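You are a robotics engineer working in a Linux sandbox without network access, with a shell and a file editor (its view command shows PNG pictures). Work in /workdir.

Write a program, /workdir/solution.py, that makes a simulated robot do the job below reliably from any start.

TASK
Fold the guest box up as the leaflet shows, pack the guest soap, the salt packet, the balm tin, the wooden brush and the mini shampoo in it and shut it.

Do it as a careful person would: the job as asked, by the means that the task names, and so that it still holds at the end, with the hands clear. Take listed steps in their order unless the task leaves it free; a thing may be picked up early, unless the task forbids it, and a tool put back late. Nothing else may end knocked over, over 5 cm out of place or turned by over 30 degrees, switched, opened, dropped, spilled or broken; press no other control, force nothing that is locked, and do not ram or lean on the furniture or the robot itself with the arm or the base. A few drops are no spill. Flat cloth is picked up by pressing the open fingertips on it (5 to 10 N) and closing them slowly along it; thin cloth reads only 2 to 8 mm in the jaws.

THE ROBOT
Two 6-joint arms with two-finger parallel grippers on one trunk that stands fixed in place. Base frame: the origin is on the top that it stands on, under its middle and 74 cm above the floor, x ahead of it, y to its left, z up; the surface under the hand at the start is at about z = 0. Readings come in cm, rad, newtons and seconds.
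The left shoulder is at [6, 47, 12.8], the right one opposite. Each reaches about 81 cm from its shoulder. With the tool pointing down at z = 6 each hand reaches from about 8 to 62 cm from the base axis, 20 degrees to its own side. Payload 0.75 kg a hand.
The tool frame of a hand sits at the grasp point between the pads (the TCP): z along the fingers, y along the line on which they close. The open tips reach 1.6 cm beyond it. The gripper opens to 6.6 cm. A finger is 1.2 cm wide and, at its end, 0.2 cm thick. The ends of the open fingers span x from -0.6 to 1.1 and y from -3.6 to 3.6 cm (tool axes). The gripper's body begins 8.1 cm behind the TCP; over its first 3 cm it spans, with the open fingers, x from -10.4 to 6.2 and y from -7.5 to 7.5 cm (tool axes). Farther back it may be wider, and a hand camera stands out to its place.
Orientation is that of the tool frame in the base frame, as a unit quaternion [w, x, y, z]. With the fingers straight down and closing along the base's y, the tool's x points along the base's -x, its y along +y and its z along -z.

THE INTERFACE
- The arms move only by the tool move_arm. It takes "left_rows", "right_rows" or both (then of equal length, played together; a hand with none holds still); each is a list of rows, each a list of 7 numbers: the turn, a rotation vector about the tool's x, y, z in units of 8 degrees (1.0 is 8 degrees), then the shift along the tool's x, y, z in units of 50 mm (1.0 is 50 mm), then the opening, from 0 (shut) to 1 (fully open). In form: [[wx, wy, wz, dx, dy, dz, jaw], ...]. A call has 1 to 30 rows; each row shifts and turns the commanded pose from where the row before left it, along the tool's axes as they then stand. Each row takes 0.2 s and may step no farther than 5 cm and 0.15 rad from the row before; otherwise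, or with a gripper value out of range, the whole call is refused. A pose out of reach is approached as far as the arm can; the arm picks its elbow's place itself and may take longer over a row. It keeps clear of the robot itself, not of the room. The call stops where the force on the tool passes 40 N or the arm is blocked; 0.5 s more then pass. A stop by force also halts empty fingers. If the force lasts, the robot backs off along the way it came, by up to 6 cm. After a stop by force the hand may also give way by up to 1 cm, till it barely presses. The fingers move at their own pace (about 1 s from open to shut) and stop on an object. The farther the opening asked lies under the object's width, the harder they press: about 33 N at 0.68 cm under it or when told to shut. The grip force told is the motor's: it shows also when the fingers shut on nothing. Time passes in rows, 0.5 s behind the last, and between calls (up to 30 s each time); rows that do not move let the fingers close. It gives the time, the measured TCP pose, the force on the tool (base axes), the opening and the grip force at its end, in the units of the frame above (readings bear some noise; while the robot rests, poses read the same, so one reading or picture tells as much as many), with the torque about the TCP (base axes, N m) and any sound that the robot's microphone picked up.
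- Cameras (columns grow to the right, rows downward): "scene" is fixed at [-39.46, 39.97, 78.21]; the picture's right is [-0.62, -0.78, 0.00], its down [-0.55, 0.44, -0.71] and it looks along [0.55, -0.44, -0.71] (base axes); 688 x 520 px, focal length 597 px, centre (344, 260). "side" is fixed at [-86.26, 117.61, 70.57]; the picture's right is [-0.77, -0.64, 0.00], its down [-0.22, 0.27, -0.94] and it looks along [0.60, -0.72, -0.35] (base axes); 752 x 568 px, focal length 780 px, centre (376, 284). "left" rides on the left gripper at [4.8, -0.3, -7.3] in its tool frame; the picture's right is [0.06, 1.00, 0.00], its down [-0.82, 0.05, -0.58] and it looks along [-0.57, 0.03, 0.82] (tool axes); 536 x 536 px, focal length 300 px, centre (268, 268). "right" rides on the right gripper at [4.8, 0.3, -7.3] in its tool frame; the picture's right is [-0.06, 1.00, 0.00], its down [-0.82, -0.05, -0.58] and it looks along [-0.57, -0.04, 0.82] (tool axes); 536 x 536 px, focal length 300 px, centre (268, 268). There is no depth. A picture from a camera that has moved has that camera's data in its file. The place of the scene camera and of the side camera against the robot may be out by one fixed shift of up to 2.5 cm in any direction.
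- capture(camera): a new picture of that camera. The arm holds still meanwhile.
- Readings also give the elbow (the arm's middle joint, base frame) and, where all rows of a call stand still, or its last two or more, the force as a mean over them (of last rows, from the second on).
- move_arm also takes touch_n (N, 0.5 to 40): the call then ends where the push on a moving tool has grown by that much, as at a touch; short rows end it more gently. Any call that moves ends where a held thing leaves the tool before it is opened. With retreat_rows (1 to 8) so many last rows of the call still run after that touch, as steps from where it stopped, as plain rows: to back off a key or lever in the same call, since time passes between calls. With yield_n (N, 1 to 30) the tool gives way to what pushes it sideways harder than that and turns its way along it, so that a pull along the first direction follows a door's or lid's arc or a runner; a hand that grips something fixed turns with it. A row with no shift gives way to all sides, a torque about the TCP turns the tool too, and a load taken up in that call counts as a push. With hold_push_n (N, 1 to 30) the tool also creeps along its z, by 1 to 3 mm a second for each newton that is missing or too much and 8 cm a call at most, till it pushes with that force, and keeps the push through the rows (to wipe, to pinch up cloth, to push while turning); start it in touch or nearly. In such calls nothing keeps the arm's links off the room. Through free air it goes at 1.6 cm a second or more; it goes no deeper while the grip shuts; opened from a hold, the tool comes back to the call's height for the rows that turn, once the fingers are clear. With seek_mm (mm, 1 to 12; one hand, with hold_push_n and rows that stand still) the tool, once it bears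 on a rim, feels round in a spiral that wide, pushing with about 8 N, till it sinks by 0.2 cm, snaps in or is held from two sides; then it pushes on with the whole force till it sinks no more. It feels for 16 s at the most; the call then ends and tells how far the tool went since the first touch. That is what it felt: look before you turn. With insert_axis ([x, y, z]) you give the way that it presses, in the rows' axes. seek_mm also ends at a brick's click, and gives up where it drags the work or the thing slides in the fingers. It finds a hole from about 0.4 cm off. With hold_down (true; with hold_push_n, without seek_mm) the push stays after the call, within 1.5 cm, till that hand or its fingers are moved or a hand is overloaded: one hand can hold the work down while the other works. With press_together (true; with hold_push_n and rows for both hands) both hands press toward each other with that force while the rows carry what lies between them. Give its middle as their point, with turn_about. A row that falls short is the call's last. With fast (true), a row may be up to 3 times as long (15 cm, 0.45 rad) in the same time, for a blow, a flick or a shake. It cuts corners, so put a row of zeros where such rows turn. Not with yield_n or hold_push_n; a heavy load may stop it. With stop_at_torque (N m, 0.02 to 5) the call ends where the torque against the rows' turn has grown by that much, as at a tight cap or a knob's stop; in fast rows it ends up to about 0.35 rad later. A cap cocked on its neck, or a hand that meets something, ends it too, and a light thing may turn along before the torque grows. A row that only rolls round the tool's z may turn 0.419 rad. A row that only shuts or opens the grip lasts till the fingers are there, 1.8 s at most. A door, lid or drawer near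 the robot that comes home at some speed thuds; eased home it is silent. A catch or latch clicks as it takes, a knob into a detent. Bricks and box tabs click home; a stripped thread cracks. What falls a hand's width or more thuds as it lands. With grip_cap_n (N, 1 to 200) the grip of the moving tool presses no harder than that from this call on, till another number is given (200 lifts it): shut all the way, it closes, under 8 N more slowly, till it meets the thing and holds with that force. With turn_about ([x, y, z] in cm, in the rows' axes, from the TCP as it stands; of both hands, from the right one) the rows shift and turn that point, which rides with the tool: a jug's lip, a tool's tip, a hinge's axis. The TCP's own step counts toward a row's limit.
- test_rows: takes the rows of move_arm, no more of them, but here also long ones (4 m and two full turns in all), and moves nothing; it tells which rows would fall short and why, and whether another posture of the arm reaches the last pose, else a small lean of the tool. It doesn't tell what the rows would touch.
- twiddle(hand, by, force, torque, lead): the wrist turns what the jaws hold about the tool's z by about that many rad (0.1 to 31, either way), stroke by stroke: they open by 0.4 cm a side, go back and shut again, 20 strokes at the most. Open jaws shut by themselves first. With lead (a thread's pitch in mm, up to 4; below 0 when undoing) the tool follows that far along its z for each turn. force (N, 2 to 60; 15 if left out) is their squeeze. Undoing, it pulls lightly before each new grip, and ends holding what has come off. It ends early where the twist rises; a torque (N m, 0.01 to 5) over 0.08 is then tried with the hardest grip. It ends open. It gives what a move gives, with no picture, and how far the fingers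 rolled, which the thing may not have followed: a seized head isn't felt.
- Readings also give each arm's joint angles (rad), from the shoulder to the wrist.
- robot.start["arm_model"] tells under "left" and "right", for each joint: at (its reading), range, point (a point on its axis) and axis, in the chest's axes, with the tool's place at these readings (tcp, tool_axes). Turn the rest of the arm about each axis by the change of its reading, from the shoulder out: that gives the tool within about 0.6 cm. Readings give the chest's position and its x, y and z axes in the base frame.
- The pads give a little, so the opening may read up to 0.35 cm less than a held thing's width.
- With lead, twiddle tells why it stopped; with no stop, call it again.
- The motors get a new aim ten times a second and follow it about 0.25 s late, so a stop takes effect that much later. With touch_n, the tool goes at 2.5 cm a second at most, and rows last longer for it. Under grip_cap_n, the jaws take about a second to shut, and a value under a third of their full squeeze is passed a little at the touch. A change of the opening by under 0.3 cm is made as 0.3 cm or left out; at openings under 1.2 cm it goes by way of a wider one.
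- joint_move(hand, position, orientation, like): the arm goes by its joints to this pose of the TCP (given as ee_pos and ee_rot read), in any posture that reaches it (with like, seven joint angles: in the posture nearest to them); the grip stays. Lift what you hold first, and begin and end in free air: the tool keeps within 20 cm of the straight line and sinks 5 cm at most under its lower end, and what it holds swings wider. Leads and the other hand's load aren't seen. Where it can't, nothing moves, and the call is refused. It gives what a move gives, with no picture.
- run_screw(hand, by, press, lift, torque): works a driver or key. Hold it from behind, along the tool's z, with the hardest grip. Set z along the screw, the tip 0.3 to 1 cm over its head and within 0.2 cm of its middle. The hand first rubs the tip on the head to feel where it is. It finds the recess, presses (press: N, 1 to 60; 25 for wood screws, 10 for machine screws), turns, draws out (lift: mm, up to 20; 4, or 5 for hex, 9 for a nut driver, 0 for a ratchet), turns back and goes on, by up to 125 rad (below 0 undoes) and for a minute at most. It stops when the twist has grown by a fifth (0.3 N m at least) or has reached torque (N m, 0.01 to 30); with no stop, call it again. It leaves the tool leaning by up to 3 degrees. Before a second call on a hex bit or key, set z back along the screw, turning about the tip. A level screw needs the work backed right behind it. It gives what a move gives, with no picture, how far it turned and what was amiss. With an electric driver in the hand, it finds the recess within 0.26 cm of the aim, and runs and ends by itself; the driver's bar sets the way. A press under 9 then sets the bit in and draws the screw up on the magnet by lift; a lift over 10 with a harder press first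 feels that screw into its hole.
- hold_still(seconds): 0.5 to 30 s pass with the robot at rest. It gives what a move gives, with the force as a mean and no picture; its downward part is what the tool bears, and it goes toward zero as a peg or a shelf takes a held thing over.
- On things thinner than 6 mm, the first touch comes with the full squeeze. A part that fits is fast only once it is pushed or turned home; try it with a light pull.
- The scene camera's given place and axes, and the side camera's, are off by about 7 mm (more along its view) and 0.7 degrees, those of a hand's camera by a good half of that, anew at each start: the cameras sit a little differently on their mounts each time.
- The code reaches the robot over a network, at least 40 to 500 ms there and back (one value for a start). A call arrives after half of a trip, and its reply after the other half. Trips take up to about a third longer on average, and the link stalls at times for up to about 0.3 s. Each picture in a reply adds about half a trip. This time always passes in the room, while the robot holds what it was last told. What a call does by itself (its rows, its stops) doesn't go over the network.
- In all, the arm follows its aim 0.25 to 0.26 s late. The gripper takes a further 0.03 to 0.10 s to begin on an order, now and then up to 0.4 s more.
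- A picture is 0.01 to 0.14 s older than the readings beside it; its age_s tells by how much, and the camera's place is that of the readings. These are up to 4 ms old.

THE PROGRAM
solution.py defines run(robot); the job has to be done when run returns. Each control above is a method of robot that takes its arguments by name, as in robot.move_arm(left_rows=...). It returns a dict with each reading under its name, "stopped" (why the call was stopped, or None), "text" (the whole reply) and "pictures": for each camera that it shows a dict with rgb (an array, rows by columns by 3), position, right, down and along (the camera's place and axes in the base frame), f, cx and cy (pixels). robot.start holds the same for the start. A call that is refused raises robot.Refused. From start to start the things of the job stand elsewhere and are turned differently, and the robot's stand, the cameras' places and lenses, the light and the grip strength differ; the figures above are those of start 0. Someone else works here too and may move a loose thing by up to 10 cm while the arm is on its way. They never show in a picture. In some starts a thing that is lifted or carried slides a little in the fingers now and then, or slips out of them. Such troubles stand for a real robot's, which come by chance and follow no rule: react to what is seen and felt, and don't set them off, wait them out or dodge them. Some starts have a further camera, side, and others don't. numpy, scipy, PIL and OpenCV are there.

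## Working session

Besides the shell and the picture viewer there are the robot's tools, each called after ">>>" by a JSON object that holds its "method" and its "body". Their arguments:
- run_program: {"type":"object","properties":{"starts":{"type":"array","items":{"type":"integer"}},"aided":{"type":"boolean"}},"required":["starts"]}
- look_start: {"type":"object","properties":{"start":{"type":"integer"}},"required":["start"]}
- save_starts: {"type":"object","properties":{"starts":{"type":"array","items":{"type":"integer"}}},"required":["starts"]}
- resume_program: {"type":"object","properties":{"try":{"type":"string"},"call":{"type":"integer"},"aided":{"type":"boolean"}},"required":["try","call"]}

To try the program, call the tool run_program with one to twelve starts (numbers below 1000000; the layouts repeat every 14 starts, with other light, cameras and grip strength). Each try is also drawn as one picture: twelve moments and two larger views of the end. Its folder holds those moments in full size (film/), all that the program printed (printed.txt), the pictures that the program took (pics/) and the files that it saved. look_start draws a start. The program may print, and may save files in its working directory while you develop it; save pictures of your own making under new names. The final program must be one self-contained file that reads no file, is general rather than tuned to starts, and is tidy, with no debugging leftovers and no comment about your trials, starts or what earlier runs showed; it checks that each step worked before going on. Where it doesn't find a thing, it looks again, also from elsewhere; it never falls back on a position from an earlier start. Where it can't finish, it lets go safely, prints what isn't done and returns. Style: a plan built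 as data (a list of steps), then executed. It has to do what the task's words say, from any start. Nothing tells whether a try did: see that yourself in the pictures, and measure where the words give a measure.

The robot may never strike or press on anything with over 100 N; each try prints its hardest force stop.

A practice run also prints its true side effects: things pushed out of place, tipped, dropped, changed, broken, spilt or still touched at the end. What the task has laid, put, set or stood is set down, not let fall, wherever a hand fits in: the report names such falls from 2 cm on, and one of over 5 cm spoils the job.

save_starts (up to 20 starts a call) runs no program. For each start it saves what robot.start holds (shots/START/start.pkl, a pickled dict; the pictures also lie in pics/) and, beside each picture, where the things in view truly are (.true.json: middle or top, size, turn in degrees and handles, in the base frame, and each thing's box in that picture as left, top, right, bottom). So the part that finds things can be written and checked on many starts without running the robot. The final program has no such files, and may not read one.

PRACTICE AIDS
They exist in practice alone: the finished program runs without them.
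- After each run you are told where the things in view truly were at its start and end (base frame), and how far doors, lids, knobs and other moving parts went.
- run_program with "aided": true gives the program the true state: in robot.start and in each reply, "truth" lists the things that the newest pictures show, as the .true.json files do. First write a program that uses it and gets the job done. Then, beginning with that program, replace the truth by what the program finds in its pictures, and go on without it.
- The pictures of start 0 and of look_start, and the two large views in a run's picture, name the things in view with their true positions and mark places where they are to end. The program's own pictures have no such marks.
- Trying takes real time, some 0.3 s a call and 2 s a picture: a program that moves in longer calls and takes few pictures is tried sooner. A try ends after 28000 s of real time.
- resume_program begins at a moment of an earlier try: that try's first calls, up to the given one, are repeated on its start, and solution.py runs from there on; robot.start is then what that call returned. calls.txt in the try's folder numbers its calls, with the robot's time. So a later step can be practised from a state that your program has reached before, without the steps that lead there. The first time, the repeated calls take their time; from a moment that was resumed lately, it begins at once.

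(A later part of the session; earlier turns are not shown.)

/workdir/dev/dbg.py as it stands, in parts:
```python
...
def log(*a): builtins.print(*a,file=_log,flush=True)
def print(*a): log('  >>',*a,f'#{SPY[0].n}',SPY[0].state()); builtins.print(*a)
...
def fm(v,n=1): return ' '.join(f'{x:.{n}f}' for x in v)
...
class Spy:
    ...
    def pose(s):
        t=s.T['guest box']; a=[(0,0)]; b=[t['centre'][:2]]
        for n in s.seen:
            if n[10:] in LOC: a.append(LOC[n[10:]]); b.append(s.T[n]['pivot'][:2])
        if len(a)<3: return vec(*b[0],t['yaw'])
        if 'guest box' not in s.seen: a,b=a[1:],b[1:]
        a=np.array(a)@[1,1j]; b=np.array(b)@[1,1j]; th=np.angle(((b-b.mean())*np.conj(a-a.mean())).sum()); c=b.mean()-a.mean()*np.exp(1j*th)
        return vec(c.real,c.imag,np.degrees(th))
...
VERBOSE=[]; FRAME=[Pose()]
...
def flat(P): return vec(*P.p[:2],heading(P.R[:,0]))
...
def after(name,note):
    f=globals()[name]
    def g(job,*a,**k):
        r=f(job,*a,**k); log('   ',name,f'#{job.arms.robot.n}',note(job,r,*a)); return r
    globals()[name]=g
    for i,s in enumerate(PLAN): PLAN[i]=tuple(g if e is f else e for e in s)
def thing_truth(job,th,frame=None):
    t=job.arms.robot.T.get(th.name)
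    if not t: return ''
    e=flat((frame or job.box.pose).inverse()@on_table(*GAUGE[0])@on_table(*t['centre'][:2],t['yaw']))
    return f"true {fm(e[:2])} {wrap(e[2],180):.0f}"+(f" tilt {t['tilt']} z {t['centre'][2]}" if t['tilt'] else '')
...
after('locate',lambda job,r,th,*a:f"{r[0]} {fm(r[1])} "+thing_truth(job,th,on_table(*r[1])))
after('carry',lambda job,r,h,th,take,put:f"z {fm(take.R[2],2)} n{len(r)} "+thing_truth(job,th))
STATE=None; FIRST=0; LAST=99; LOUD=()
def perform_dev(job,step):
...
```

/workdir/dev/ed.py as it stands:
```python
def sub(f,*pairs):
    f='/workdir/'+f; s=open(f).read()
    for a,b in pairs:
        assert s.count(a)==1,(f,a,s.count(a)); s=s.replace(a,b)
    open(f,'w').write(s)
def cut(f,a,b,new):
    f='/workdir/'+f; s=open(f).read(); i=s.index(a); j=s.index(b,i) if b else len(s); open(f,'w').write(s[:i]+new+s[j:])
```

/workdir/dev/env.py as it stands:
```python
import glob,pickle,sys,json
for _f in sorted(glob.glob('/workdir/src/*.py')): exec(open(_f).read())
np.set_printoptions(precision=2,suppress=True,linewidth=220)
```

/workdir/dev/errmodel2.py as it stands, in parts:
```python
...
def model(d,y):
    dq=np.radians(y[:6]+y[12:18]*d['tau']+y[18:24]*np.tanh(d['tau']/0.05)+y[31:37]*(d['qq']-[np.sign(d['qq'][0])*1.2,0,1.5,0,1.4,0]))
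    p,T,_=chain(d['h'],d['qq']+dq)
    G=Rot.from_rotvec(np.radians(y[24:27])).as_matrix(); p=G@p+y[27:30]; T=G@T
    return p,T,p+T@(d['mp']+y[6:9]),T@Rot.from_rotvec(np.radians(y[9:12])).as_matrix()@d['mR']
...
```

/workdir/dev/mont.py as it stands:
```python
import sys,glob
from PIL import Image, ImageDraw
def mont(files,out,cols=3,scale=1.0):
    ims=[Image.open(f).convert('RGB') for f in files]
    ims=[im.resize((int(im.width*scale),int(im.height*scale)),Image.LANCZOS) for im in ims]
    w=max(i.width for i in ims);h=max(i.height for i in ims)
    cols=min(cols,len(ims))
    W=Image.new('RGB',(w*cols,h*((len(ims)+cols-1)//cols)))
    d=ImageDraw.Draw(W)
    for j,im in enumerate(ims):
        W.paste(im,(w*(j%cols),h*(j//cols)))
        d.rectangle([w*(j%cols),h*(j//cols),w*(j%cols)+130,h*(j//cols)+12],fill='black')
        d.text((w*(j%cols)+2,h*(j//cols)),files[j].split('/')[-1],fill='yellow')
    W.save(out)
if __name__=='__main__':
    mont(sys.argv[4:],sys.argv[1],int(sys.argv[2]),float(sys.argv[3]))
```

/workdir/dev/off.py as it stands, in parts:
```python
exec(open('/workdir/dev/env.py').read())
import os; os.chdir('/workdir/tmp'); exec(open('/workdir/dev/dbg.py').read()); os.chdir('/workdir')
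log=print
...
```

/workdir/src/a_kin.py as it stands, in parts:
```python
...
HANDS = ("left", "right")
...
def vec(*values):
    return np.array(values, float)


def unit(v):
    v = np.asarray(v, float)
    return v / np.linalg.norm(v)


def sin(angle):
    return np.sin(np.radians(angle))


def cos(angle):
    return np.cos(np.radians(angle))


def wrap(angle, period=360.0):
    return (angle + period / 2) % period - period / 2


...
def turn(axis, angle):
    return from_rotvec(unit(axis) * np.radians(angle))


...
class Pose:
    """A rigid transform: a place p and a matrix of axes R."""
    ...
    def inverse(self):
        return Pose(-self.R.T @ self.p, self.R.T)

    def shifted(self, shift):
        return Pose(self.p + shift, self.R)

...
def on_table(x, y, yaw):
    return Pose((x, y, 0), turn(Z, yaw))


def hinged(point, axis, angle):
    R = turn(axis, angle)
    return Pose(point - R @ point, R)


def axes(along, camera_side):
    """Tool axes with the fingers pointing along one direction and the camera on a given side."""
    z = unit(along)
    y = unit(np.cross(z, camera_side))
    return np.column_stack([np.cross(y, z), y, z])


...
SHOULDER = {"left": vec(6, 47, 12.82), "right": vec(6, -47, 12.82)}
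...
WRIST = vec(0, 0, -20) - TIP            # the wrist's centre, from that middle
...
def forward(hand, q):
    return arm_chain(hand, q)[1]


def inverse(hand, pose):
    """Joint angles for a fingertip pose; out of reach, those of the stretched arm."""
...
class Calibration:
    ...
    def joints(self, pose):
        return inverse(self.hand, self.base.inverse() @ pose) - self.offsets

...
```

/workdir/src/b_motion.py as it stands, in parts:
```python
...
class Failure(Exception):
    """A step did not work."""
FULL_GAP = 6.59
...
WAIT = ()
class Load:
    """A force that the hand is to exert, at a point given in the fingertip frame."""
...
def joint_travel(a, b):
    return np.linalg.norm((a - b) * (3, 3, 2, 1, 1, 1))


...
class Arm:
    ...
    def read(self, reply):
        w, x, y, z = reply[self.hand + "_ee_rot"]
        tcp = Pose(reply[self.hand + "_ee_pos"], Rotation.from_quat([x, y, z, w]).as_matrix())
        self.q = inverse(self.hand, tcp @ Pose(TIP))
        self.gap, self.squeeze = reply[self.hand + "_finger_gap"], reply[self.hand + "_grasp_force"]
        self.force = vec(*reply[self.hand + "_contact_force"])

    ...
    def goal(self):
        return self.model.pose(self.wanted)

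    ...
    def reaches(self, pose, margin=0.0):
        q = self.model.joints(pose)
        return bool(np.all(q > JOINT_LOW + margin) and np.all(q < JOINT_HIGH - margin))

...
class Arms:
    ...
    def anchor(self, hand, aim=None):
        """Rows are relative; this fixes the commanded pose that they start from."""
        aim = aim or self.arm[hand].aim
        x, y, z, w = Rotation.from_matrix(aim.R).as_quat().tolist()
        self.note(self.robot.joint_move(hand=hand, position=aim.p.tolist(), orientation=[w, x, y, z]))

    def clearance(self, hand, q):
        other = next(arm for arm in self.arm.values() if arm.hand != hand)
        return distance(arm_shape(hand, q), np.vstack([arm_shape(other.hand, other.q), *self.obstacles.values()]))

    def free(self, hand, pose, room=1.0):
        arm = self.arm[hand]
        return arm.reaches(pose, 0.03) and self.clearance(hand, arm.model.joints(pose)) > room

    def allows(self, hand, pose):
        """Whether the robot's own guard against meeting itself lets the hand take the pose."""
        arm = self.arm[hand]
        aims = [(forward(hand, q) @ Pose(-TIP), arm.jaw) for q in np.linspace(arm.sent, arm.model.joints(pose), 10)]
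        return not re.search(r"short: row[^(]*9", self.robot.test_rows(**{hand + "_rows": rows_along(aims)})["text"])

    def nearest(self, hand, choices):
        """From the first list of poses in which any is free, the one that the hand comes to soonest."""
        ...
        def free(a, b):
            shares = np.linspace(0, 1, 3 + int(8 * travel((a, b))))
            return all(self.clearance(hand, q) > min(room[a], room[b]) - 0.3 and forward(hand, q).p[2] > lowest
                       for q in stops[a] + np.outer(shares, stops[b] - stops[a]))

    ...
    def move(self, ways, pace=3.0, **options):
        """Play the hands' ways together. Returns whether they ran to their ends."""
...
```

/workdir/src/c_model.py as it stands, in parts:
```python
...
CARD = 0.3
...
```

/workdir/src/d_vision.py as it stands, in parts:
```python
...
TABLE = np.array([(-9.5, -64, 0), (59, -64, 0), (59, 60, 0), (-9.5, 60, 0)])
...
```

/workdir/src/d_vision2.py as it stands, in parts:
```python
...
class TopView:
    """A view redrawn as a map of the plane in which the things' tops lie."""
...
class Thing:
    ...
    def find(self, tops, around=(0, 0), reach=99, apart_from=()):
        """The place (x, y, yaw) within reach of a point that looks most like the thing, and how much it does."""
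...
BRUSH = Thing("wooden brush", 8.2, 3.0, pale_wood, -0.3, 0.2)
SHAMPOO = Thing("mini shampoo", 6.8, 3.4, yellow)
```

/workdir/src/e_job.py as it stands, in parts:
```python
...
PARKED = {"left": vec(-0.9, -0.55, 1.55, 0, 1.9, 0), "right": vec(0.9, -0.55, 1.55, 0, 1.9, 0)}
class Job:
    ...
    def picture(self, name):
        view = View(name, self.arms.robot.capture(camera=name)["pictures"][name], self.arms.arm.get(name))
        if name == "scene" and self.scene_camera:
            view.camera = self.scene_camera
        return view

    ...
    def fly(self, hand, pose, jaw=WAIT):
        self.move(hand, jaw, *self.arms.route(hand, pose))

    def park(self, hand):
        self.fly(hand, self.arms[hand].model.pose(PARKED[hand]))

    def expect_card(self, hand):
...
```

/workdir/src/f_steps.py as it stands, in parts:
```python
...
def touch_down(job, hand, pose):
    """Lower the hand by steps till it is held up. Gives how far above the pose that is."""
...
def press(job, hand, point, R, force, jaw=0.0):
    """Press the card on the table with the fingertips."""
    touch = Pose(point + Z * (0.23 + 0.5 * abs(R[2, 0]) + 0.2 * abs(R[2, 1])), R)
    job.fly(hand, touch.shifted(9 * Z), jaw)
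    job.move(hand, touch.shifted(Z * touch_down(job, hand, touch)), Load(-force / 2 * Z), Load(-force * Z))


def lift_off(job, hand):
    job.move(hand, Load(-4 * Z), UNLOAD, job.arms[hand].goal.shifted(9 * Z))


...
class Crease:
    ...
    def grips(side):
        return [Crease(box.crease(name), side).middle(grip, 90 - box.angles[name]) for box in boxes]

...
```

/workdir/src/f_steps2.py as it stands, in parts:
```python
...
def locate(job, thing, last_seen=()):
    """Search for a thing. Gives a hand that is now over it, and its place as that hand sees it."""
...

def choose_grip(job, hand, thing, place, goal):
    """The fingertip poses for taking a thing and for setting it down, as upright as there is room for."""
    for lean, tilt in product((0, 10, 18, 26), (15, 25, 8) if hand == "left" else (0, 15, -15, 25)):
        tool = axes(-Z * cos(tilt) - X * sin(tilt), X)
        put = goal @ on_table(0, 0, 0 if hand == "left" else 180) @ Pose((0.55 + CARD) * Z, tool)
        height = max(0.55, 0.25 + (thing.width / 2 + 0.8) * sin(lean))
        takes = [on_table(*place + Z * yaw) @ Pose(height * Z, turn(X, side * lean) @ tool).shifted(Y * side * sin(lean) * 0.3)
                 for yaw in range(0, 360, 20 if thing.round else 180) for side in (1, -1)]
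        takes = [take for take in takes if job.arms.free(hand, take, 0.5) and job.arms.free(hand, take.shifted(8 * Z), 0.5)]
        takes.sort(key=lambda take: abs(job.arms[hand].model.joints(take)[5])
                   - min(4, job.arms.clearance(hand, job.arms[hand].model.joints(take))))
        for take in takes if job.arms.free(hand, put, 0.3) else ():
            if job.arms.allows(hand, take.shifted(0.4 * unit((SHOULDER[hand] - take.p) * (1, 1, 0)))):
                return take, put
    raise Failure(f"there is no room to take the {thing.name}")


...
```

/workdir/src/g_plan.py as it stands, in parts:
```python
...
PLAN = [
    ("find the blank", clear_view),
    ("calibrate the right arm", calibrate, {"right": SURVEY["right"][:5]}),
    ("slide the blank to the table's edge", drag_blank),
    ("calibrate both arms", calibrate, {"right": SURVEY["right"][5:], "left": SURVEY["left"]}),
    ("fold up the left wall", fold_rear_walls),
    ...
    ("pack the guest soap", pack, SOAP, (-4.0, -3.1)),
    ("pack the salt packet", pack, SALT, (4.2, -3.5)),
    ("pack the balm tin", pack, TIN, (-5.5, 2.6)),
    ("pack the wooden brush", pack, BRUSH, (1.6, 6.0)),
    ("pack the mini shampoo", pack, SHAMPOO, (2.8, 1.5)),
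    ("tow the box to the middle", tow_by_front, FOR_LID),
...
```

```bash
cd /workdir && dev/mk 095_start2 31 --last 31 -x <<'E'
def probe(job):
    A=job.arms; job.park('right'); job.park('left'); R=[]
    rng=np.random.default_rng(0)
    while len(R)<420:
        r=rng.uniform(11.5,19); az=rng.uniform(-110,0); yaw=rng.uniform(0,360); lean=rng.uniform(-35,35); tilt=rng.uniform(-40,40)
        P=on_table(6+r*cos(az),47+r*sin(az),yaw)@Pose(0.8*Z,turn(X,lean)@axes(-Z*cos(tilt)-X*sin(tilt),X))
        if not A['left'].reaches(P,0.03): continue
        q=A['left'].model.joints(P); c=A.clearance('left',q)
        if -2<c<4: R.append((*q,c,A.allows('left',P)))
    np.save('probe.npy',np.array(R))
PLAN[31]=("probe",probe)
E
```

```text
resume 095_start2 call 331
```

>>> {"method": "resume_program", "body": {"try": "095_start2", "call": 331}}

```text
start 2: the program ran to its end; ended at 1095 s after 424 calls; force stops 0; side effects: none; picture: runs/096_start2/film.png
truly, at the start (base frame, cm): guest box middle [10.4, -22.3, 0.2], turned 37.0 degrees; guest soap middle [36.4, -51.0, 1.1], turned 17.0 degrees; guest box inside top [10.3, -22.1, 0.3], turned 37.0 degrees; salt packet middle [29.4, 37.9, 1.1], turned -19.0 degrees; balm tin middle [21.6, -50.4, 1.0], turned 171.0 degrees; wooden brush middle [8.1, 33.4, 1.1], turned -156.0 degrees; mini shampoo middle [7.3, 18.3, 1.1], turned -63.0 degrees; guest box leaflet middle [40.2, 0.5, 13.3], turned -94.0 degrees; guest box right back ear middle [13.2, -5.5, 0.2], turned to 0.0 degrees (shut 90.0, open 0.0); guest box right side middle [20.2, -14.9, 0.2], turned to 0.0 degrees (shut 90.0, open 0.0); guest box inner wall middle [21.1, -36.5, 0.2], turned to -0.0 degrees (shut 90.0, open 0.0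); guest box wall top middle [19.3, -34.1, 0.2], turned to -0.0 degrees (shut 90.0, open 0.0); guest box right lid wing middle [5.3, 3.3, 0.2], turned to 0.0 degrees (shut 90.0, open 0.0); guest box right front ear middle [27.3, -24.3, 0.2], turned to -0.0 degrees (shut 90.0, open 0.0); guest box front wall middle [17.5, -31.7, 0.2], turned to -0.0 degrees (shut 90.0, open 0.0); guest box back wall middle [3.3, -12.8, 0.2], turned to -0.0 degrees (shut 90.0, open 0.0)
truly, at the end (base frame, cm): guest box middle [12.9, -14.7, 0.2], turned 89.0 degrees; guest soap middle [16.2, -18.8, 1.4], turned 89.0 degrees; guest box inside top [12.7, -14.7, 0.3], turned 89.0 degrees; salt packet middle [16.4, -10.6, 1.4], turned -91.0 degrees; balm tin middle [10.1, -19.7, 1.3], turned -116.0 degrees; wooden brush middle [8.1, 33.4, 1.1], turned -156.0 degrees; mini shampoo middle [12.3, 22.3, 1.1], turned -16.0 degrees; guest box left side middle [12.7, -24.4, 2.8], turned to 89.3 degrees (shut 90.0, open 0.0); guest box wall top middle [21.8, -14.9, 5.5], turned to 89.1 degrees (shut 90.0, open 0.0); guest box inner wall middle [21.4, -14.9, 2.9], turned to 90.1 degrees (shut 90.0, open 0.0); guest box front wall middle [22.1, -14.9, 2.8], turned to 89.5 degrees (shut 90.0, open 0.0); guest box left back ear middle [4.0, -21.3, 2.8], turned to 89.9 degrees (shut 90.0, open 0.0)
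truly, parts that move: guest box right back ear turns from 90 (shut) to 0 (open) degrees: 0 at the start, 0 to 89.6 on the way, 89.6 at the end; guest box right side turns from 90 (shut) to 0 (open) degrees: 0 at the start, 0 to 89.3 on the way, 89.3 at the end; guest box inner wall turns from 90 (shut) to 0 (open) degrees: -0 at the start, -0 to 90.1 on the way, 90.1 at the end; guest box wall top turns from 90 (shut) to 0 (open) degrees: -0 at the start, -0 to 89.2 on the way, 89.1 at the end; guest box right lid wing turns from 90 (shut) to 0 (open) degrees: 0 at the start, 0 to 90.1 on the way, 90.1 at the end; guest box right front ear turns from 90 (shut) to 0 (open) degrees: -0 at the start, -0 to -0 on the way, -0 at the end; guest box front wall turns from 90 (shut) to 0 (open) degrees: -0 at the start, -0 to 89.5 on the way, 89.5 at the end; guest box back wall turns from 90 (shut) to 0 (open) degrees: -0 at the start, -0 to -0 on the way, 0 at the end
```

```bash
cd /workdir && dev/lg | cut -c1-150; cat > tmp/pr.py <<'E'
exec(open('/workdir/dev/env.py').read())
R=np.load(sorted(glob.glob('runs/096*/probe.npy'))[-1])
for lo in np.arange(-2,4,0.5):
    m=(R[:,6]>=lo)&(R[:,6]<lo+.5); print(lo,m.sum(),R[m,7].mean().round(2),end=' | ')
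print()
F=[]
for r in R:
    P=forward('left',r[:6]); d=lambda p:np.linalg.norm((P@vec(*p)-SHOULDER['left'])[:2])
    F.append([d((0,0,0)),min(d((0,3.3,0)),d((0,-3.3,0))),d((0,0,-10)),min(d((0,7.5,-10)),d((0,-7.5,-10))),d((6,0,-10)),d((-10.4,0,-12)),d(WRIST),r[6],r[7]])
F=np.array(F); print('tip fing mid rail cam motor wrist clr ok')
ok=F[F[:,-1]>0]; print(ok[np.argsort(ok[:,0])[:10]].round(1)); print(ok.min(0).round(1)); no=F[F[:,-1]==0]; print(no[np.argsort(-no[:,-2])[:10]].round(1))
E
python3 tmp/pr.py
```

```text
runs/096_start2/
31 #755 1001s probe: est 12.8 -14.7 88.6 LF=70
-2.0 33 0.18 | -1.5 30 0.07 | -1.0 45 0.13 | -0.5 46 0.13 | 0.0 35 0.4 | 0.5 43 0.49 | 1.0 46 0.87 | 1.5 29 1.0 | 2.0 34 1.0 | 2.5 27 1.0 | 3.0 22 1.0 | 3.5 30 1.0 | 
tip fing mid rail cam motor wrist clr ok
[[11.6 11.6 17.2 16.  21.9 12.5 24.2  1.5  1. ]
 [11.7 11.1 18.9 17.4 22.7 15.5 27.2  1.3  1. ]
 [11.7 10.4 18.1 16.2 22.1 13.5 25.3  0.7  1. ]
 [12.1 11.9 17.  16.8 12.1 26.9 22.9  1.5  1. ]
 [12.2 12.4 18.1 17.7 22.8 12.7 25.3  2.1  1. ]
 [12.3 12.6 16.4 17.3 21.8  8.  21.  -1.9  1. ]
 [12.4 11.9 16.1 15.  21.4  9.2 20.2 -1.6  1. ]
 [12.5 12.7 14.2 14.   8.8 24.6 17.3 -1.2  1. ]
 [12.6 12.8 18.8 19.6 14.3 28.2 26.5  2.6  1. ]
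 [12.8 12.3 18.5 17.1 14.4 27.8 25.6  2.4  1. ]]
[11.6 10.4 14.2  9.6  8.8  8.  13.  -1.9  1. ]
[[13.2 11.3 17.7 12.8 21.4 16.3 23.3  1.4  0. ]
 [13.3 11.5 17.5 14.8 22.1 12.2 22.3  1.2  0. ]
 [15.  12.5 16.1 13.2 11.6 25.4 19.7  1.2  0. ]
 [18.7 16.9 17.3 12.1 21.3 13.3 17.5  1.2  0. ]
 [14.4 12.  15.9 12.4 11.9 24.9 18.4  1.2  0. ]
 [11.7 11.1 17.2 15.6 13.2 26.5 24.1  1.2  0. ]
 [14.1 13.  15.8 12.3 11.8 24.8 18.7  1.   0. ]
 [14.7 11.9 17.  11.7 14.6 24.6 20.2  1.   0. ]
 [12.6 10.7 17.7 15.3 14.  26.3 24.4  1.   0. ]
 [13.7 11.3 16.2 12.8 12.3 25.1 20.3  1.   0. ]]
```

```bash
cd /workdir && dev/mk 095_start2 31 --last 31 --loud 31 -x <<'E'
def probe(job):
    job.park('right')
    for th,shift in ((SHAMPOO,vec(5,-4,0)),(BRUSH,vec(0,-6,0))):
        hand,place=locate(job,th,[job.arms.robot.T[th.name]['centre'][:2]])
        out=unit((vec(*place[:2],0)-SHOULDER[hand])*(1,1,0))
        press(job,hand,vec(*place[:2],1.9),axes(-Z*cos(25)-out*sin(25),-out),6)
        job.move(hand,(job.arms[hand].goal.shifted(shift),Load(6*(0.5*unit(shift)-Z))),pace=1.0)
        lift_off(job,hand)
        log(th.name,place,thing_truth(job,th,Pose()))
PLAN[31]=("probe",probe)
E
```

```text
resume 095_start2 call 331
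```

>>> {"method": "resume_program", "body": {"try": "095_start2", "call": 331, "aided": true}}

```text
start 2: the program ran to its end; ended at 1037 s after 25 calls; force stops 0; side effects: none; picture: runs/097_start2/film.png
truly, at the start (base frame, cm): guest box middle [10.4, -22.3, 0.2], turned 37.0 degrees; guest soap middle [36.4, -51.0, 1.1], turned 17.0 degrees; guest box inside top [10.3, -22.1, 0.3], turned 37.0 degrees; salt packet middle [29.4, 37.9, 1.1], turned -19.0 degrees; balm tin middle [21.6, -50.4, 1.0], turned 171.0 degrees; wooden brush middle [8.1, 33.4, 1.1], turned -156.0 degrees; mini shampoo middle [7.3, 18.3, 1.1], turned -63.0 degrees; guest box leaflet middle [40.2, 0.5, 13.3], turned -94.0 degrees; guest box right back ear middle [13.2, -5.5, 0.2], turned to 0.0 degrees (shut 90.0, open 0.0); guest box right side middle [20.2, -14.9, 0.2], turned to 0.0 degrees (shut 90.0, open 0.0); guest box inner wall middle [21.1, -36.5, 0.2], turned to -0.0 degrees (shut 90.0, open 0.0); guest box wall top middle [19.3, -34.1, 0.2], turned to -0.0 degrees (shut 90.0, open 0.0); guest box right lid wing middle [5.3, 3.3, 0.2], turned to 0.0 degrees (shut 90.0, open 0.0); guest box right front ear middle [27.3, -24.3, 0.2], turned to -0.0 degrees (shut 90.0, open 0.0); guest box front wall middle [17.5, -31.7, 0.2], turned to -0.0 degrees (shut 90.0, open 0.0); guest box back wall middle [3.3, -12.8, 0.2], turned to -0.0 degrees (shut 90.0, open 0.0)
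truly, at the end (base frame, cm): guest box middle [12.9, -14.7, 0.2], turned 89.0 degrees; guest soap middle [16.2, -18.8, 1.4], turned 89.0 degrees; guest box inside top [12.7, -14.7, 0.3], turned 89.0 degrees; salt packet middle [16.4, -10.6, 1.4], turned -91.0 degrees; balm tin middle [10.1, -19.7, 1.3], turned -116.0 degrees; wooden brush middle [8.1, 33.4, 1.1], turned -156.0 degrees; mini shampoo middle [12.4, 22.2, 1.1], turned -16.0 degrees; guest box right side middle [13.1, -5.0, 2.8], turned to 89.3 degrees (shut 90.0, open 0.0); guest box right back ear middle [4.2, -7.8, 2.8], turned to 89.6 degrees (shut 90.0, open 0.0); guest box left side middle [12.7, -24.4, 2.8], turned to 89.3 degrees (shut 90.0, open 0.0); guest box wall top middle [21.8, -14.9, 5.5], turned to 89.1 degrees (shut 90.0, open 0.0); guest box right lid wing middle [-10.4, -5.1, 2.2], turned to 90.1 degrees (shut 90.0, open 0.0); guest box inner wall middle [21.4, -14.9, 2.9], turned to 90.1 degrees (shut 90.0, open 0.0); guest box front wall middle [22.1, -14.9, 2.8], turned to 89.5 degrees (shut 90.0, open 0.0); guest box left back ear middle [4.0, -21.3, 2.8], turned to 89.9 degrees (shut 90.0, open 0.0); guest box leaflet middle [40.2, 0.5, 13.3], turned -94.0 degrees
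truly, parts that move: guest box right back ear turns from 90 (shut) to 0 (open) degrees: 0 at the start, 0 to 89.6 on the way, 89.6 at the end; guest box right side turns from 90 (shut) to 0 (open) degrees: 0 at the start, 0 to 89.3 on the way, 89.3 at the end; guest box inner wall turns from 90 (shut) to 0 (open) degrees: -0 at the start, -0 to 90.1 on the way, 90.1 at the end; guest box wall top turns from 90 (shut) to 0 (open) degrees: -0 at the start, -0 to 89.1 on the way, 89.1 at the end; guest box right lid wing turns from 90 (shut) to 0 (open) degrees: 0 at the start, 0 to 90.1 on the way, 90.1 at the end; guest box right front ear turns from 90 (shut) to 0 (open) degrees: -0 at the start, -0 to -0 on the way, -0 at the end; guest box front wall turns from 90 (shut) to 0 (open) degrees: -0 at the start, -0 to 89.5 on the way, 89.5 at the end; guest box back wall turns from 90 (shut) to 0 (open) degrees: -0 at the start, -0 to -0 on the way, 0 at the end
```

```bash
cd /workdir && dev/lg | cut -c1-80
```

```text
runs/097_start2/
  #334 r at 18.2 -32.1 36.6 err -0.0 0.0 -0.0 F -1 1 -2 gap 6.6 0 | 12.9 -14.7 8
  #335 l at 12.8 22.1 13.2 err -0.1 -0.0 0.1 F 1 -0 2 gap 6.6 0 | 12.9 -14.7 88.
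    locate #336 left 11.5 22.4 163.7 true -1.1 -0.1 -0
  #337 l at 11.7 22.4 11.4 err 0.2 0.0 0.0 F -0 2 -1 gap 0.0 21 | 12.9 -14.7 88.
  #338 l at 11.5 22.4 3.0 err -0.1 0.0 -0.1 F 0 -1 2 gap 0.0 21 | 12.9 -14.7 88.
  #339 l at 11.5 22.4 2.6 err -0.1 -0.0 -0.0 F 1 -1 1 gap 0.0 21 | 12.9 -14.7 88
  #340 l at 11.4 22.4 2.5 err -0.1 -0.0 0.0 F 0 -1 2 gap 0.0 22 | 12.9 -14.7 88.
  #341 l at 11.5 22.4 2.3 err -0.1 0.0 0.1 F -0 -2 4 gap 0.0 22 | 12.9 -14.7 88.
  #342 l at 11.5 22.4 2.3 err -0.1 0.0 0.3 F 0 -0 8 gap 0.0 22 | 12.9 -14.7 88.9
  #343 l at 11.5 22.4 2.4 err -0.0 0.0 0.0 F 0 0 0 gap 0.0 22 | 12.9 -14.7 88.9 
  #344 l at 16.7 18.3 2.4 err 0.1 -0.1 0.1 F -0 3 1 gap 0.0 22 | 12.9 -14.7 88.9
  #345 l at 16.4 18.3 11.2 err -0.1 -0.1 -0.1 F -0 1 -3 gap 0.0 21 | 12.9 -14.7 
mini shampoo [ 11.52  22.38 163.69] true 12.7 22.1 -16
  #346 l at 8.1 32.8 12.9 err -0.1 -0.0 -0.2 F 1 -3 1 gap 6.58 0 | 12.9 -14.7 88
    locate #347 left 8.1 33.3 24.0 true 0.4 -0.2 -0
  #348 l at 8.0 33.2 11.5 err -0.1 -0.1 0.1 F 1 -0 2 gap 0.0 22 | 12.9 -14.7 88.
  #349 l at 8.0 33.2 3.2 err -0.1 -0.1 0.2 F 1 0 2 gap 0.0 22 | 12.9 -14.7 88.9 
  #350 l at 8.0 33.1 2.8 err -0.1 -0.3 0.2 F -0 -1 2 gap 0.0 22 | 12.9 -14.7 88.
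  #351 l at 8.0 33.1 2.6 err -0.0 -0.2 0.2 F 0 -1 1 gap 0.0 22 | 12.9 -14.7 88.9
  #352 l at 8.0 33.1 2.5 err -0.0 -0.2 0.2 F 1 -2 3 gap 0.0 23 | 12.9 -14.7 88.9
  #353 l at 8.0 33.1 2.4 err -0.0 -0.2 0.4 F -1 0 12 gap 0.0 22 | 12.9 -14.7 88.
  #354 l at 8.1 33.3 2.5 err 0.0 -0.0 0.1 F -0 -0 -0 gap 0.0 22 | 12.9 -14.7 88.
  #355 l at 8.0 27.0 2.5 err -0.0 -0.3 0.1 F -0 3 -1 gap 0.0 22 | 12.9 -14.7 88.
  #356 l at 8.1 27.1 11.4 err 0.0 -0.2 -0.1 F 0 1 -2 gap 0.0 23 | 12.9 -14.7 88.
wooden brush [ 8.05 33.34 24.  ] true 8.5 33.3 24
31 #356 1036s probe: d 0.12 0.13 0.24  | 12.9 -14.7 88.9 
```

```bash
cd /workdir && dev/mk 095_start2 31 --last 31 --loud 31 -x <<'E'
def probe(job):
    job.park('right')
    for th,shift in ((SHAMPOO,vec(5,-4,0)),(BRUSH,vec(0,-6,0))):
        hand,place=locate(job,th,[job.arms.robot.T[th.name]['centre'][:2]])
        out=unit((vec(*place[:2],0)-SHOULDER[hand])*(1,1,0))
        P=Pose(vec(*place[:2],2.3),axes(-Z*cos(25)-out*sin(25),-out))
        VERBOSE[:]=[]
        job.fly(hand,P.shifted(8*Z),0.0); touch_down(job,hand,P); g=job.arms[hand].goal.shifted(-0.1*Z)
        VERBOSE[:]=[1]
        for s in (0,.3,.6,1): job.move(hand,g.shifted(shift*s),pace=0.7); log(thing_truth(job,th,Pose()))
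        job.move(hand,job.arms[hand].goal.shifted(8*Z))
PLAN[31]=("probe",probe)
E
```

```text
resume 095_start2 call 331
```

>>> {"method": "resume_program", "body": {"try": "095_start2", "call": 331, "aided": true}}

```text
start 2: the program ran to its end; ended at 1040 s after 29 calls; force stops 0; side effects: none; picture: runs/098_start2/film.png
truly, at the start (base frame, cm): guest box middle [10.4, -22.3, 0.2], turned 37.0 degrees; guest soap middle [36.4, -51.0, 1.1], turned 17.0 degrees; guest box inside top [10.3, -22.1, 0.3], turned 37.0 degrees; salt packet middle [29.4, 37.9, 1.1], turned -19.0 degrees; balm tin middle [21.6, -50.4, 1.0], turned 171.0 degrees; wooden brush middle [8.1, 33.4, 1.1], turned -156.0 degrees; mini shampoo middle [7.3, 18.3, 1.1], turned -63.0 degrees; guest box leaflet middle [40.2, 0.5, 13.3], turned -94.0 degrees; guest box right back ear middle [13.2, -5.5, 0.2], turned to 0.0 degrees (shut 90.0, open 0.0); guest box right side middle [20.2, -14.9, 0.2], turned to 0.0 degrees (shut 90.0, open 0.0); guest box inner wall middle [21.1, -36.5, 0.2], turned to -0.0 degrees (shut 90.0, open 0.0); guest box wall top middle [19.3, -34.1, 0.2], turned to -0.0 degrees (shut 90.0, open 0.0); guest box right lid wing middle [5.3, 3.3, 0.2], turned to 0.0 degrees (shut 90.0, open 0.0); guest box right front ear middle [27.3, -24.3, 0.2], turned to -0.0 degrees (shut 90.0, open 0.0); guest box front wall middle [17.5, -31.7, 0.2], turned to -0.0 degrees (shut 90.0, open 0.0); guest box back wall middle [3.3, -12.8, 0.2], turned to -0.0 degrees (shut 90.0, open 0.0)
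truly, at the end (base frame, cm): guest box middle [12.9, -14.7, 0.2], turned 89.0 degrees; guest soap middle [16.2, -18.8, 1.4], turned 89.0 degrees; guest box inside top [12.7, -14.7, 0.3], turned 89.0 degrees; salt packet middle [16.4, -10.6, 1.4], turned -91.0 degrees; balm tin middle [10.1, -19.7, 1.3], turned -116.0 degrees; wooden brush middle [8.2, 33.1, 1.1], turned -156.0 degrees; mini shampoo middle [17.0, 18.2, 1.1], turned -16.0 degrees; guest box right side middle [13.1, -5.0, 2.8], turned to 89.3 degrees (shut 90.0, open 0.0); guest box right back ear middle [4.2, -7.8, 2.8], turned to 89.6 degrees (shut 90.0, open 0.0); guest box left side middle [12.7, -24.4, 2.8], turned to 89.3 degrees (shut 90.0, open 0.0); guest box right lid wing middle [-10.4, -5.1, 2.2], turned to 90.1 degrees (shut 90.0, open 0.0); guest box wall top middle [21.8, -14.9, 5.5], turned to 89.1 degrees (shut 90.0, open 0.0); guest box inner wall middle [21.4, -14.9, 2.9], turned to 90.1 degrees (shut 90.0, open 0.0); guest box front wall middle [22.1, -14.9, 2.8], turned to 89.5 degrees (shut 90.0, open 0.0); guest box left back ear middle [4.0, -21.3, 2.8], turned to 89.9 degrees (shut 90.0, open 0.0); guest box leaflet middle [40.2, 0.5, 13.3], turned -94.0 degrees
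truly, parts that move: guest box right back ear turns from 90 (shut) to 0 (open) degrees: 0 at the start, 0 to 89.6 on the way, 89.6 at the end; guest box right side turns from 90 (shut) to 0 (open) degrees: 0 at the start, 0 to 89.3 on the way, 89.3 at the end; guest box inner wall turns from 90 (shut) to 0 (open) degrees: -0 at the start, -0 to 90.1 on the way, 90.1 at the end; guest box wall top turns from 90 (shut) to 0 (open) degrees: -0 at the start, -0 to 89.1 on the way, 89.1 at the end; guest box right lid wing turns from 90 (shut) to 0 (open) degrees: 0 at the start, 0 to 90.1 on the way, 90.1 at the end; guest box right front ear turns from 90 (shut) to 0 (open) degrees: -0 at the start, -0 to -0 on the way, -0 at the end; guest box front wall turns from 90 (shut) to 0 (open) degrees: -0 at the start, -0 to 89.5 on the way, 89.5 at the end; guest box back wall turns from 90 (shut) to 0 (open) degrees: -0 at the start, -0 to -0 on the way, 0 at the end
```

```bash
cd /workdir && dev/lg | cut -c1-70
```

```text
runs/098_start2/
  #334 r at 18.2 -32.1 36.5 err -0.1 -0.0 -0.1 F -1 1 -2 gap 6.6 0 | 1
  #335 l at 12.8 22.1 13.2 err -0.1 -0.1 0.1 F 1 -0 2 gap 6.6 0 | 12.9
    locate #336 left 11.5 22.4 163.4 true -1.1 -0.1 0
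  #343 l at 11.5 22.4 2.3 err -0.0 0.0 0.4 F -0 2 13 gap 0.0 22 | 12.9
true 12.6 22.2 -16
  #344 l at 12.8 21.0 2.3 err -0.2 -0.1 0.4 F -4 4 9 gap 0.0 21 | 12.9
true 13.9 20.7 -16
  #345 l at 14.2 19.9 2.3 err -0.3 -0.1 0.4 F -4 5 10 gap 0.0 22 | 12.
true 15.4 19.6 -16
  #346 l at 16.1 18.4 2.3 err -0.4 0.0 0.4 F -2 5 10 gap 0.0 22 | 12.9
true 17.3 18.1 -16
  #347 l at 16.3 18.3 9.6 err -0.2 -0.0 -0.3 F 0 0 -2 gap 0.0 21 | 12.
  #348 l at 8.2 33.0 12.9 err -0.1 0.2 -0.2 F 1 -3 0 gap 6.58 0 | 12.9
    locate #349 left 8.0 33.4 24.3 true 0.4 -0.3 -1
  #356 l at 8.0 33.2 2.4 err -0.1 -0.1 0.5 F 0 -0 20 gap 0.0 22 | 12.9
true 8.5 33.3 24
  #357 l at 8.2 31.6 2.3 err 0.2 0.0 0.4 F 2 2 15 gap 0.0 22 | 12.9 -1
true 8.7 32.8 24 tilt 25 z 1.6
  #358 l at 7.9 29.8 2.0 err -0.1 0.0 0.1 F -1 3 0 gap 0.0 22 | 12.9 -
true 8.6 33.0 24
  #359 l at 7.9 27.4 1.9 err -0.1 0.0 0.0 F -1 4 1 gap 0.0 22 | 12.9 -
true 8.6 33.0 24
  #360 l at 7.9 27.3 9.6 err -0.1 -0.1 -0.3 F -0 -0 -2 gap 0.0 22 | 12
31 #360 1040s probe: d 0.12 0.13 0.24  | 12.9 -14.7 88.9 
```

```bash
cd /workdir && python3 - <<'E'
exec(open('dev/ed.py').read())
F='src/f_steps2.py'
cut(F,'def choose_grip',None,'''def grips(job, hand, thing, lying, goal):
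    """Pairs of fingertip poses for taking a thing and setting it down that have room, the most upright first."""
    arms, model, spare = job.arms, job.arms[hand].model, (thing.length - thing.width) / 2.5
    for lean, along, tilt in product((0, 10, 18), (0, spare), (15, 25, 8) if hand == "left" else (0, 15, -15, 25)):
        tool = Pose((along * np.sign(tilt), 0, 0.55), axes(-Z * cos(tilt) - X * sin(tilt), X))
        put = (goal @ on_table(0, 0, 0 if hand == "left" else 180) @ tool).shifted(CARD * Z)
        lift = max(0, (thing.width / 2 + 0.8) * sin(lean) - 0.3)
        takes = [(lying @ on_table(0, 0, yaw) @ hinged(0.8 * Z, X, roll) @ tool).shifted(lift * Z)
                 for yaw in range(0, 360, 20 if thing.round else 180) for roll in {lean, -lean}]
        takes = [take for take in takes if all(arms.free(hand, pose, 0.6) for pose in (take, take.shifted(8 * Z), put))]
        takes.sort(key=lambda take: abs(model.joints(take)[5]) - min(4, arms.clearance(hand, model.joints(take))))
        yield from ((take, put) for take in takes)


def nudge(job, hand, thing, lying, goal):
    """Slide a thing lengthwise under a fingertip to where the hand can take it."""
    for distance in (4, -4, 7, -7, 10, -10, 13, -13):
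        end = lying @ Pose(distance * X)
        if np.all((end.p > TABLE[0] + 5)[:2] & (end.p < TABLE[2] - 5)[:2]) and any(grips(job, hand, thing, end, goal)):
            ways = [turn(Z, yaw) @ X for yaw in range(0, 360, 20)]
            top = job.arms.nearest(hand, ([Pose(lying.p + 2.3 * Z, axes(-Z * cos(tilt) + way * sin(tilt), way)) for way in ways]
                                          for tilt in (0, 20, -20, 35, -35)))
            job.fly(hand, top.shifted(7 * Z), 0.0)
            top = top.shifted(Z * (touch_down(job, hand, top) - 0.35))
            end = top.shifted(end.p - lying.p + unit(end.p - lying.p))
            job.move(hand, top, end, end.shifted(7 * Z), pace=0.8)
            return [end.p[:2]]
    raise Failure(f"there is no room to take the {thing.name}")


def carry(job, hand, thing, lying, take, put):
    """Bring a thing into the box. Gives the spots at which it may be afterward."""
    arm = job.arms[hand]

    def held():
        return abs(arm.gap - thing.width) < 0.9

    job.fly(hand, take.shifted(8 * Z), FULL_GAP)
    job.move(hand, take.shifted(4.5 * Z))
    place, match = thing.find([TopView(job.picture(hand))], lying.p[:2], 4)
    log("     hover", fm(flat(lying.inverse() @ on_table(*place))), round(match, 2))
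    if match < 0.25 or np.linalg.norm(place[:2] - lying.p[:2]) > 1:
        return [lying.p[:2]]
    job.move(hand, (take.shifted(2.5 * Z), min(FULL_GAP, thing.width + 1.8)), take, WAIT, 0.0, WAIT, WAIT, pace=0.6)
    if not held():
        job.move(hand, FULL_GAP, WAIT, take.shifted(8 * Z))
        return [lying.p[:2]]
    job.move(hand, take.shifted(2 * Z), take.shifted(8 * Z))
    job.fly(hand, put.shifted(7.5 * Z))
    if not held():
        return np.linspace(put.p[:2], take.p[:2], 4)
    job.move(hand, put.shifted(2.5 * Z), WAIT)
    if not job.arms.move({hand: [put, WAIT]}, pace=0.5):
        job.arms.anchor(hand)
    job.move(hand, arm.gap + 0.8, WAIT, arm.goal.shifted(Z), put.shifted(9 * Z))
    return [put.p[:2]]


def pack(job, thing, slot):
    """Lay a thing at its slot in the box, lengthwise along the front wall."""
    goal, last_seen = job.box.pose @ Pose((*slot, 0)), ()
    for _ in range(7):
        hand, place = locate(job, thing, last_seen)
        askew = 0 if thing.round else abs(wrap(place[2] - job.box.place[2], 180))
        if np.linalg.norm(place[:2] - goal.p[:2]) < 1.2 and askew < 15:
            return
        job.park(HANDS[hand == "left"])
        lying = on_table(*place)
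        inward = 0.4 * unit((SHOULDER[hand] - lying.p) * (1, 1, 0))
        grip = next((grip for grip in grips(job, hand, thing, lying, goal) if job.arms.allows(hand, grip[0].shifted(inward))), None)
        last_seen = carry(job, hand, thing, lying, *grip) if grip else nudge(job, hand, thing, lying, goal)
    raise Failure(f"the {thing.name} does not stay in its place")


''')
sub('src/e_job.py',('''        self.fly(hand, self.arms[hand].model.pose(PARKED[hand]))
''','''        if joint_travel(self.arms[hand].wanted, PARKED[hand]) > 0.2:
            self.fly(hand, self.arms[hand].model.pose(PARKED[hand]))
'''))
sub('dev/dbg.py',('lambda job,r,h,th,take,put','lambda job,r,h,th,lying,take,put'),("STATE=None;","after('nudge',lambda job,r,h,th,*a:thing_truth(job,th,Pose()))\nSTATE=None;"))
E
dev/mk 095_start2 31 --loud 34
```

```text
resume 095_start2 call 331
```

>>> {"method": "resume_program", "body": {"try": "095_start2", "call": 331, "aided": true}}

```text
start 2: the program ran to its end; ended at 1194 s after 87 calls; force stops 0; side effects: none; picture: runs/099_start2/film.png
truly, at the start (base frame, cm): guest box middle [10.4, -22.3, 0.2], turned 37.0 degrees; guest soap middle [36.4, -51.0, 1.1], turned 17.0 degrees; guest box inside top [10.3, -22.1, 0.3], turned 37.0 degrees; salt packet middle [29.4, 37.9, 1.1], turned -19.0 degrees; balm tin middle [21.6, -50.4, 1.0], turned 171.0 degrees; wooden brush middle [8.1, 33.4, 1.1], turned -156.0 degrees; mini shampoo middle [7.3, 18.3, 1.1], turned -63.0 degrees; guest box leaflet middle [40.2, 0.5, 13.3], turned -94.0 degrees; guest box right back ear middle [13.2, -5.5, 0.2], turned to 0.0 degrees (shut 90.0, open 0.0); guest box right side middle [20.2, -14.9, 0.2], turned to 0.0 degrees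 (shut 90.0, open 0.0); guest box inner wall middle [21.1, -36.5, 0.2], turned to -0.0 degrees (shut 90.0, open 0.0); guest box wall top middle [19.3, -34.1, 0.2], turned to -0.0 degrees (shut 90.0, open 0.0); guest box right lid wing middle [5.3, 3.3, 0.2], turned to 0.0 degrees (shut 90.0, open 0.0); guest box right front ear middle [27.3, -24.3, 0.2], turned to -0.0 degrees (shut 90.0, open 0.0); guest box front wall middle [17.5, -31.7, 0.2], turned to -0.0 degrees (shut 90.0, open 0.0); guest box back wall middle [3.3, -12.8, 0.2], turned to -0.0 degrees (shut 90.0, open 0.0)
truly, at the end (base frame, cm): guest box middle [14.7, -18.4, 0.2], turned 89.0 degrees; guest soap middle [18.0, -22.5, 1.4], turned 90.0 degrees; guest box inside top [14.5, -18.4, 0.3], turned 89.0 degrees; wooden brush middle [8.6, -17.3, 1.4], turned 90.0 degrees; mini shampoo middle [13.4, -16.6, 1.4], turned -90.0 degrees; guest box left lid wing middle [14.2, -27.5, 3.2], turned to 92.9 degrees (shut 90.0, open 0.0); guest box wall top middle [23.5, -18.5, 5.5], turned to 87.3 degrees (shut 90.0, open 0.0); guest box lid middle [14.0, -18.4, 5.3], turned to 93.2 degrees (shut 90.0, open 0.0); guest box left side middle [14.6, -28.1, 2.8], turned to 89.4 degrees (shut 90.0, open 0.0); guest box lid flap middle [22.7, -18.5, 3.0], turned to 86.6 degrees (shut 90.0, open 0.0); guest box inner wall middle [23.2, -18.5, 2.9], turned to 91.9 degrees (shut 90.0, open 0.0); guest box left back ear middle [5.7, -25.0, 2.8], turned to 89.5 degrees (shut 90.0, open 0.0); guest box front wall middle [23.9, -18.5, 2.8], turned to 89.5 degrees (shut 90.0, open 0.0); guest box back wall middle [5.4, -18.3, 2.8], turned to 87.7 degrees (shut 90.0, open 0.0); guest box right lid wing middle [14.4,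 -9.2, 3.2], turned to 90.1 degrees (shut 90.0, open 0.0); guest box right side middle [14.8, -8.8, 2.8], turned to 90.1 degrees (shut 90.0, open 0.0)
truly, parts that move: guest box right back ear turns from 90 (shut) to 0 (open) degrees: 0 at the start, 0 to 90 on the way, 89.5 at the end; guest box right side turns from 90 (shut) to 0 (open) degrees: 0 at the start, 0 to 91.5 on the way, 90.1 at the end; guest box inner wall turns from 90 (shut) to 0 (open) degrees: -0 at the start, -0 to 92.3 on the way, 91.9 at the end; guest box wall top turns from 90 (shut) to 0 (open) degrees: -0 at the start, -0 to 89.1 on the way, 87.3 at the end; guest box right lid wing turns from 90 (shut) to 0 (open) degrees: 0 at the start, 0 to 90.1 on the way, 90.1 at the end; guest box right front ear turns from 90 (shut) to 0 (open) degrees: -0 at the start, -0 to -0 on the way, -0 at the end; guest box front wall turns from 90 (shut) to 0 (open) degrees: -0 at the start, -0 to 89.6 on the way, 89.5 at the end; guest box back wall turns from 90 (shut) to 0 (open) degrees: -0 at the start, -0 to 90.5 on the way, 87.7 at the end
```

```bash
cd /workdir && dev/lg | cut -c1-150
```

```text
runs/099_start2/
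    locate #337 left 8.1 33.3 24.2 true 0.4 -0.2 -1
    nudge #348 true 4.8 31.4 24
    locate #350 left 4.3 31.5 24.3 true 0.4 -0.2 -1
     hover 0.0 0.3 10.4 0.37
    carry #365 z -0.42 0.17 -0.89 n1 true 1.3 6.0 -0
    locate #368 right 6.7 -13.3 87.1 true 0.0 -0.1 1
31 #368 1057s pack the wooden brush: d -0.19 0.11 0.91 RBE+6 | 12.9 -14.4 88.2 FW=90 IW=90 LBE=90 LFE=90 LS=89 RBE=84 RS=92 WT=89
    locate #370 left 11.5 22.4 163.4 true -1.1 -0.1 0
     hover 0.2 -0.0 0.4 0.91
    carry #381 z -0.26 0.00 -0.97 n1 true 2.0 1.2 -0
    locate #384 right 11.6 -11.9 87.0 true -0.8 -0.1 2
32 #384 1096s pack the mini shampoo: d -0.19 0.11 0.91 RBE+6 | 12.9 -14.4 88.2 
33 #390 1112s tow the box to the middle: d -0.00 0.06 -0.05 RBE+6 WT+2 | 14.6 -18.3 89.2 
  #391 r at -19.1 -18.7 10.3 err -0.1 0.1 0.0 F 1 -0 1 gap 6.6 0 | 14.6 -18.3 89.1 LW=93 LF=68 RW=90
  #392 l at 23.6 -15.4 9.7 err 0.2 0.3 -0.5 F -1 5 -0 gap 4.1 0 | 14.6 -18.3 89.2 
  #393 l at 23.4 -15.5 2.8 err -0.0 0.2 -0.4 F -0 1 7 gap 0.85 30 | 14.6 -18.3 89.5 IW=92
  #395 r at 15.0 -19.3 20.8 err -0.4 0.2 0.1 F -2 3 1 gap 6.6 0 | 14.6 -18.3 89.5 L=28 RS=90
  #396 r at 14.1 -19.4 17.7 err -0.0 0.1 0.2 F -0 -0 3 gap 6.6 0 | 14.6 -18.3 89.5 L=31 LF=75
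  #398 l at 23.7 -8.0 12.3 err 0.1 -0.0 -0.1 F 2 -4 -0 gap 3.06 0 | 14.6 -18.3 89.3 BW=90 LF=78 WT=87
  #399 r at 19.6 -19.3 10.9 err -0.2 0.3 0.1 F -2 -3 1 gap 6.6 0 | 14.6 -18.3 89.5 L=64 LF=72
  #400 l at 3.8 -19.0 4.1 err -0.1 0.3 -0.1 F 0 6 -0 gap 0.0 21 | 14.6 -18.3 89.4 LF=70 RBE=90
  #401 r at 19.5 -19.4 10.4 err -0.1 0.2 -0.2 F 2 3 1 gap 6.6 0 | 14.6 -18.3 89.4 BW=89 L=68 LF=72
  #401 l at 3.8 -19.0 4.3 err -0.1 0.2 0.1 F 0 5 -0 gap 0.0 21 
  #402 r at 18.9 -19.4 10.2 err -0.1 0.2 -0.2 F 4 3 1 gap 6.6 0 | 14.6 -18.3 89.4 LF=87
  #402 l at 4.0 -19.0 4.4 err 0.1 0.2 0.2 F -2 2 1 gap 0.0 21 
  #403 r at 18.3 -19.5 9.9 err -0.1 0.1 -0.2 F 4 2 2 gap 6.6 0 | 14.6 -18.4 89.1 BW=90 L=66 LF=107
  #403 l at 4.2 -19.1 4.4 err 0.3 0.2 0.2 F -5 3 0 gap 0.0 21 
  #404 r at 18.6 -19.3 9.0 err -0.2 0.2 0.3 F 0 -3 0 gap 6.6 0 | 14.6 -18.4 89.4 L=70
  #405 r at 18.9 -19.4 7.9 err -0.2 0.2 0.4 F 1 -3 1 gap 6.6 0 | 14.6 -18.4 89.4 L=75
  #406 r at 18.9 -19.4 6.9 err -0.2 0.2 0.3 F 1 -4 -0 gap 6.6 0 | 14.6 -18.4 89.4 L=79 LF=109
  #407 r at 20.1 -19.5 6.9 err -0.1 0.1 0.0 F 2 2 0 gap 6.6 0 | 14.7 -18.4 89.4 L=82 LF=95
  #407 l at 4.0 -19.1 4.4 err 0.1 0.1 0.2 F 0 2 -0 gap 0.0 20 
  #408 l at 11.1 -1.6 10.1 err 0.1 -0.2 0.1 F 1 -4 0 gap 0.0 21 | 14.7 -18.4 89.3 
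  #409 r at 20.0 -19.6 6.4 err -0.1 0.1 0.0 F 4 2 1 gap 6.59 0 | 14.7 -18.4 89.3 L=89 LF=90
  #410 r at 20.1 -19.5 5.8 err -0.0 0.1 0.2 F 1 0 2 gap 6.6 0 | 14.7 -18.4 89.3 L=92 LF=88
  #411 r at 20.2 -19.4 5.6 err 0.0 0.2 0.2 F 0 2 2 gap 6.6 0 | 14.7 -18.4 89.3 
  #413 r at 20.2 -19.4 17.2 err 0.1 0.2 -0.2 F 1 -0 -2 gap 6.6 0 | 14.7 -18.4 89.4 L=93 LF=87
  #414 l at 18.3 31.4 36.5 err 0.3 -0.0 -0.2 F 0 -1 -2 gap 0.0 21 | 14.7 -18.4 89.5 
  #415 r at 14.8 -17.8 16.0 err -0.1 0.1 -0.1 F -1 -4 -1 gap 6.6 0 | 14.7 -18.4 89.3 BW=88
  #418 r at 18.3 -31.9 36.5 err 0.0 0.2 -0.1 F 0 0 -2 gap 6.6 0 | 14.7 -18.4 89.4 
34 #418 1194s shut the lid: d 0.01 0.16 -0.29 BW+2 IW-2 LW-2 WT+3 | 14.7 -18.4 89.4 
```

```bash
cd /workdir && r=runs/099_start2 && python3 dev/mont.py tmp/m.png 3 0.75 $r/c358_left.png $r/c384_right.png $r/c417_scene.png 2>&1 | tail -1; ls $r | tr '\n' ' '; python3 - <<'E'
exec(open('dev/ed.py').read())
sub('src/f_steps2.py',('arms, model, spare = job.arms, job.arms[hand].model, (thing.length - thing.width) / 2.5','arms, model = job.arms, job.arms[hand].model'),
('for lean, along, tilt in product((0, 10, 18), (0, spare), ','for lean, tilt in product((0, 10, 18), '),('Pose((along * np.sign(tilt), 0, 0.55), axes','Pose(0.55 * Z, axes'))
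sub('src/g_plan.py',('(4.2, -3.5)','(4.0, -3.8)'),('(1.6, 6.0)','(1.1, 5.8)'),('(2.8, 1.5)','(2.8, 1.3)'))
E
dev/mk --loud 17,18,34
```

```text
FileNotFoundError: [Errno 2] No such file or directory: 'runs/099_start2/c358_left.png'
c335_left.png c337_left.png c350_left.png c359_left.png c368_right.png c370_left.png c375_left.png c384_right.png c389_right.png c390_scene.png c416_right.png c417_scene.png calls.txt film film.png log.txt meta.pkl pics printed.txt solution.py states.pkl 
```

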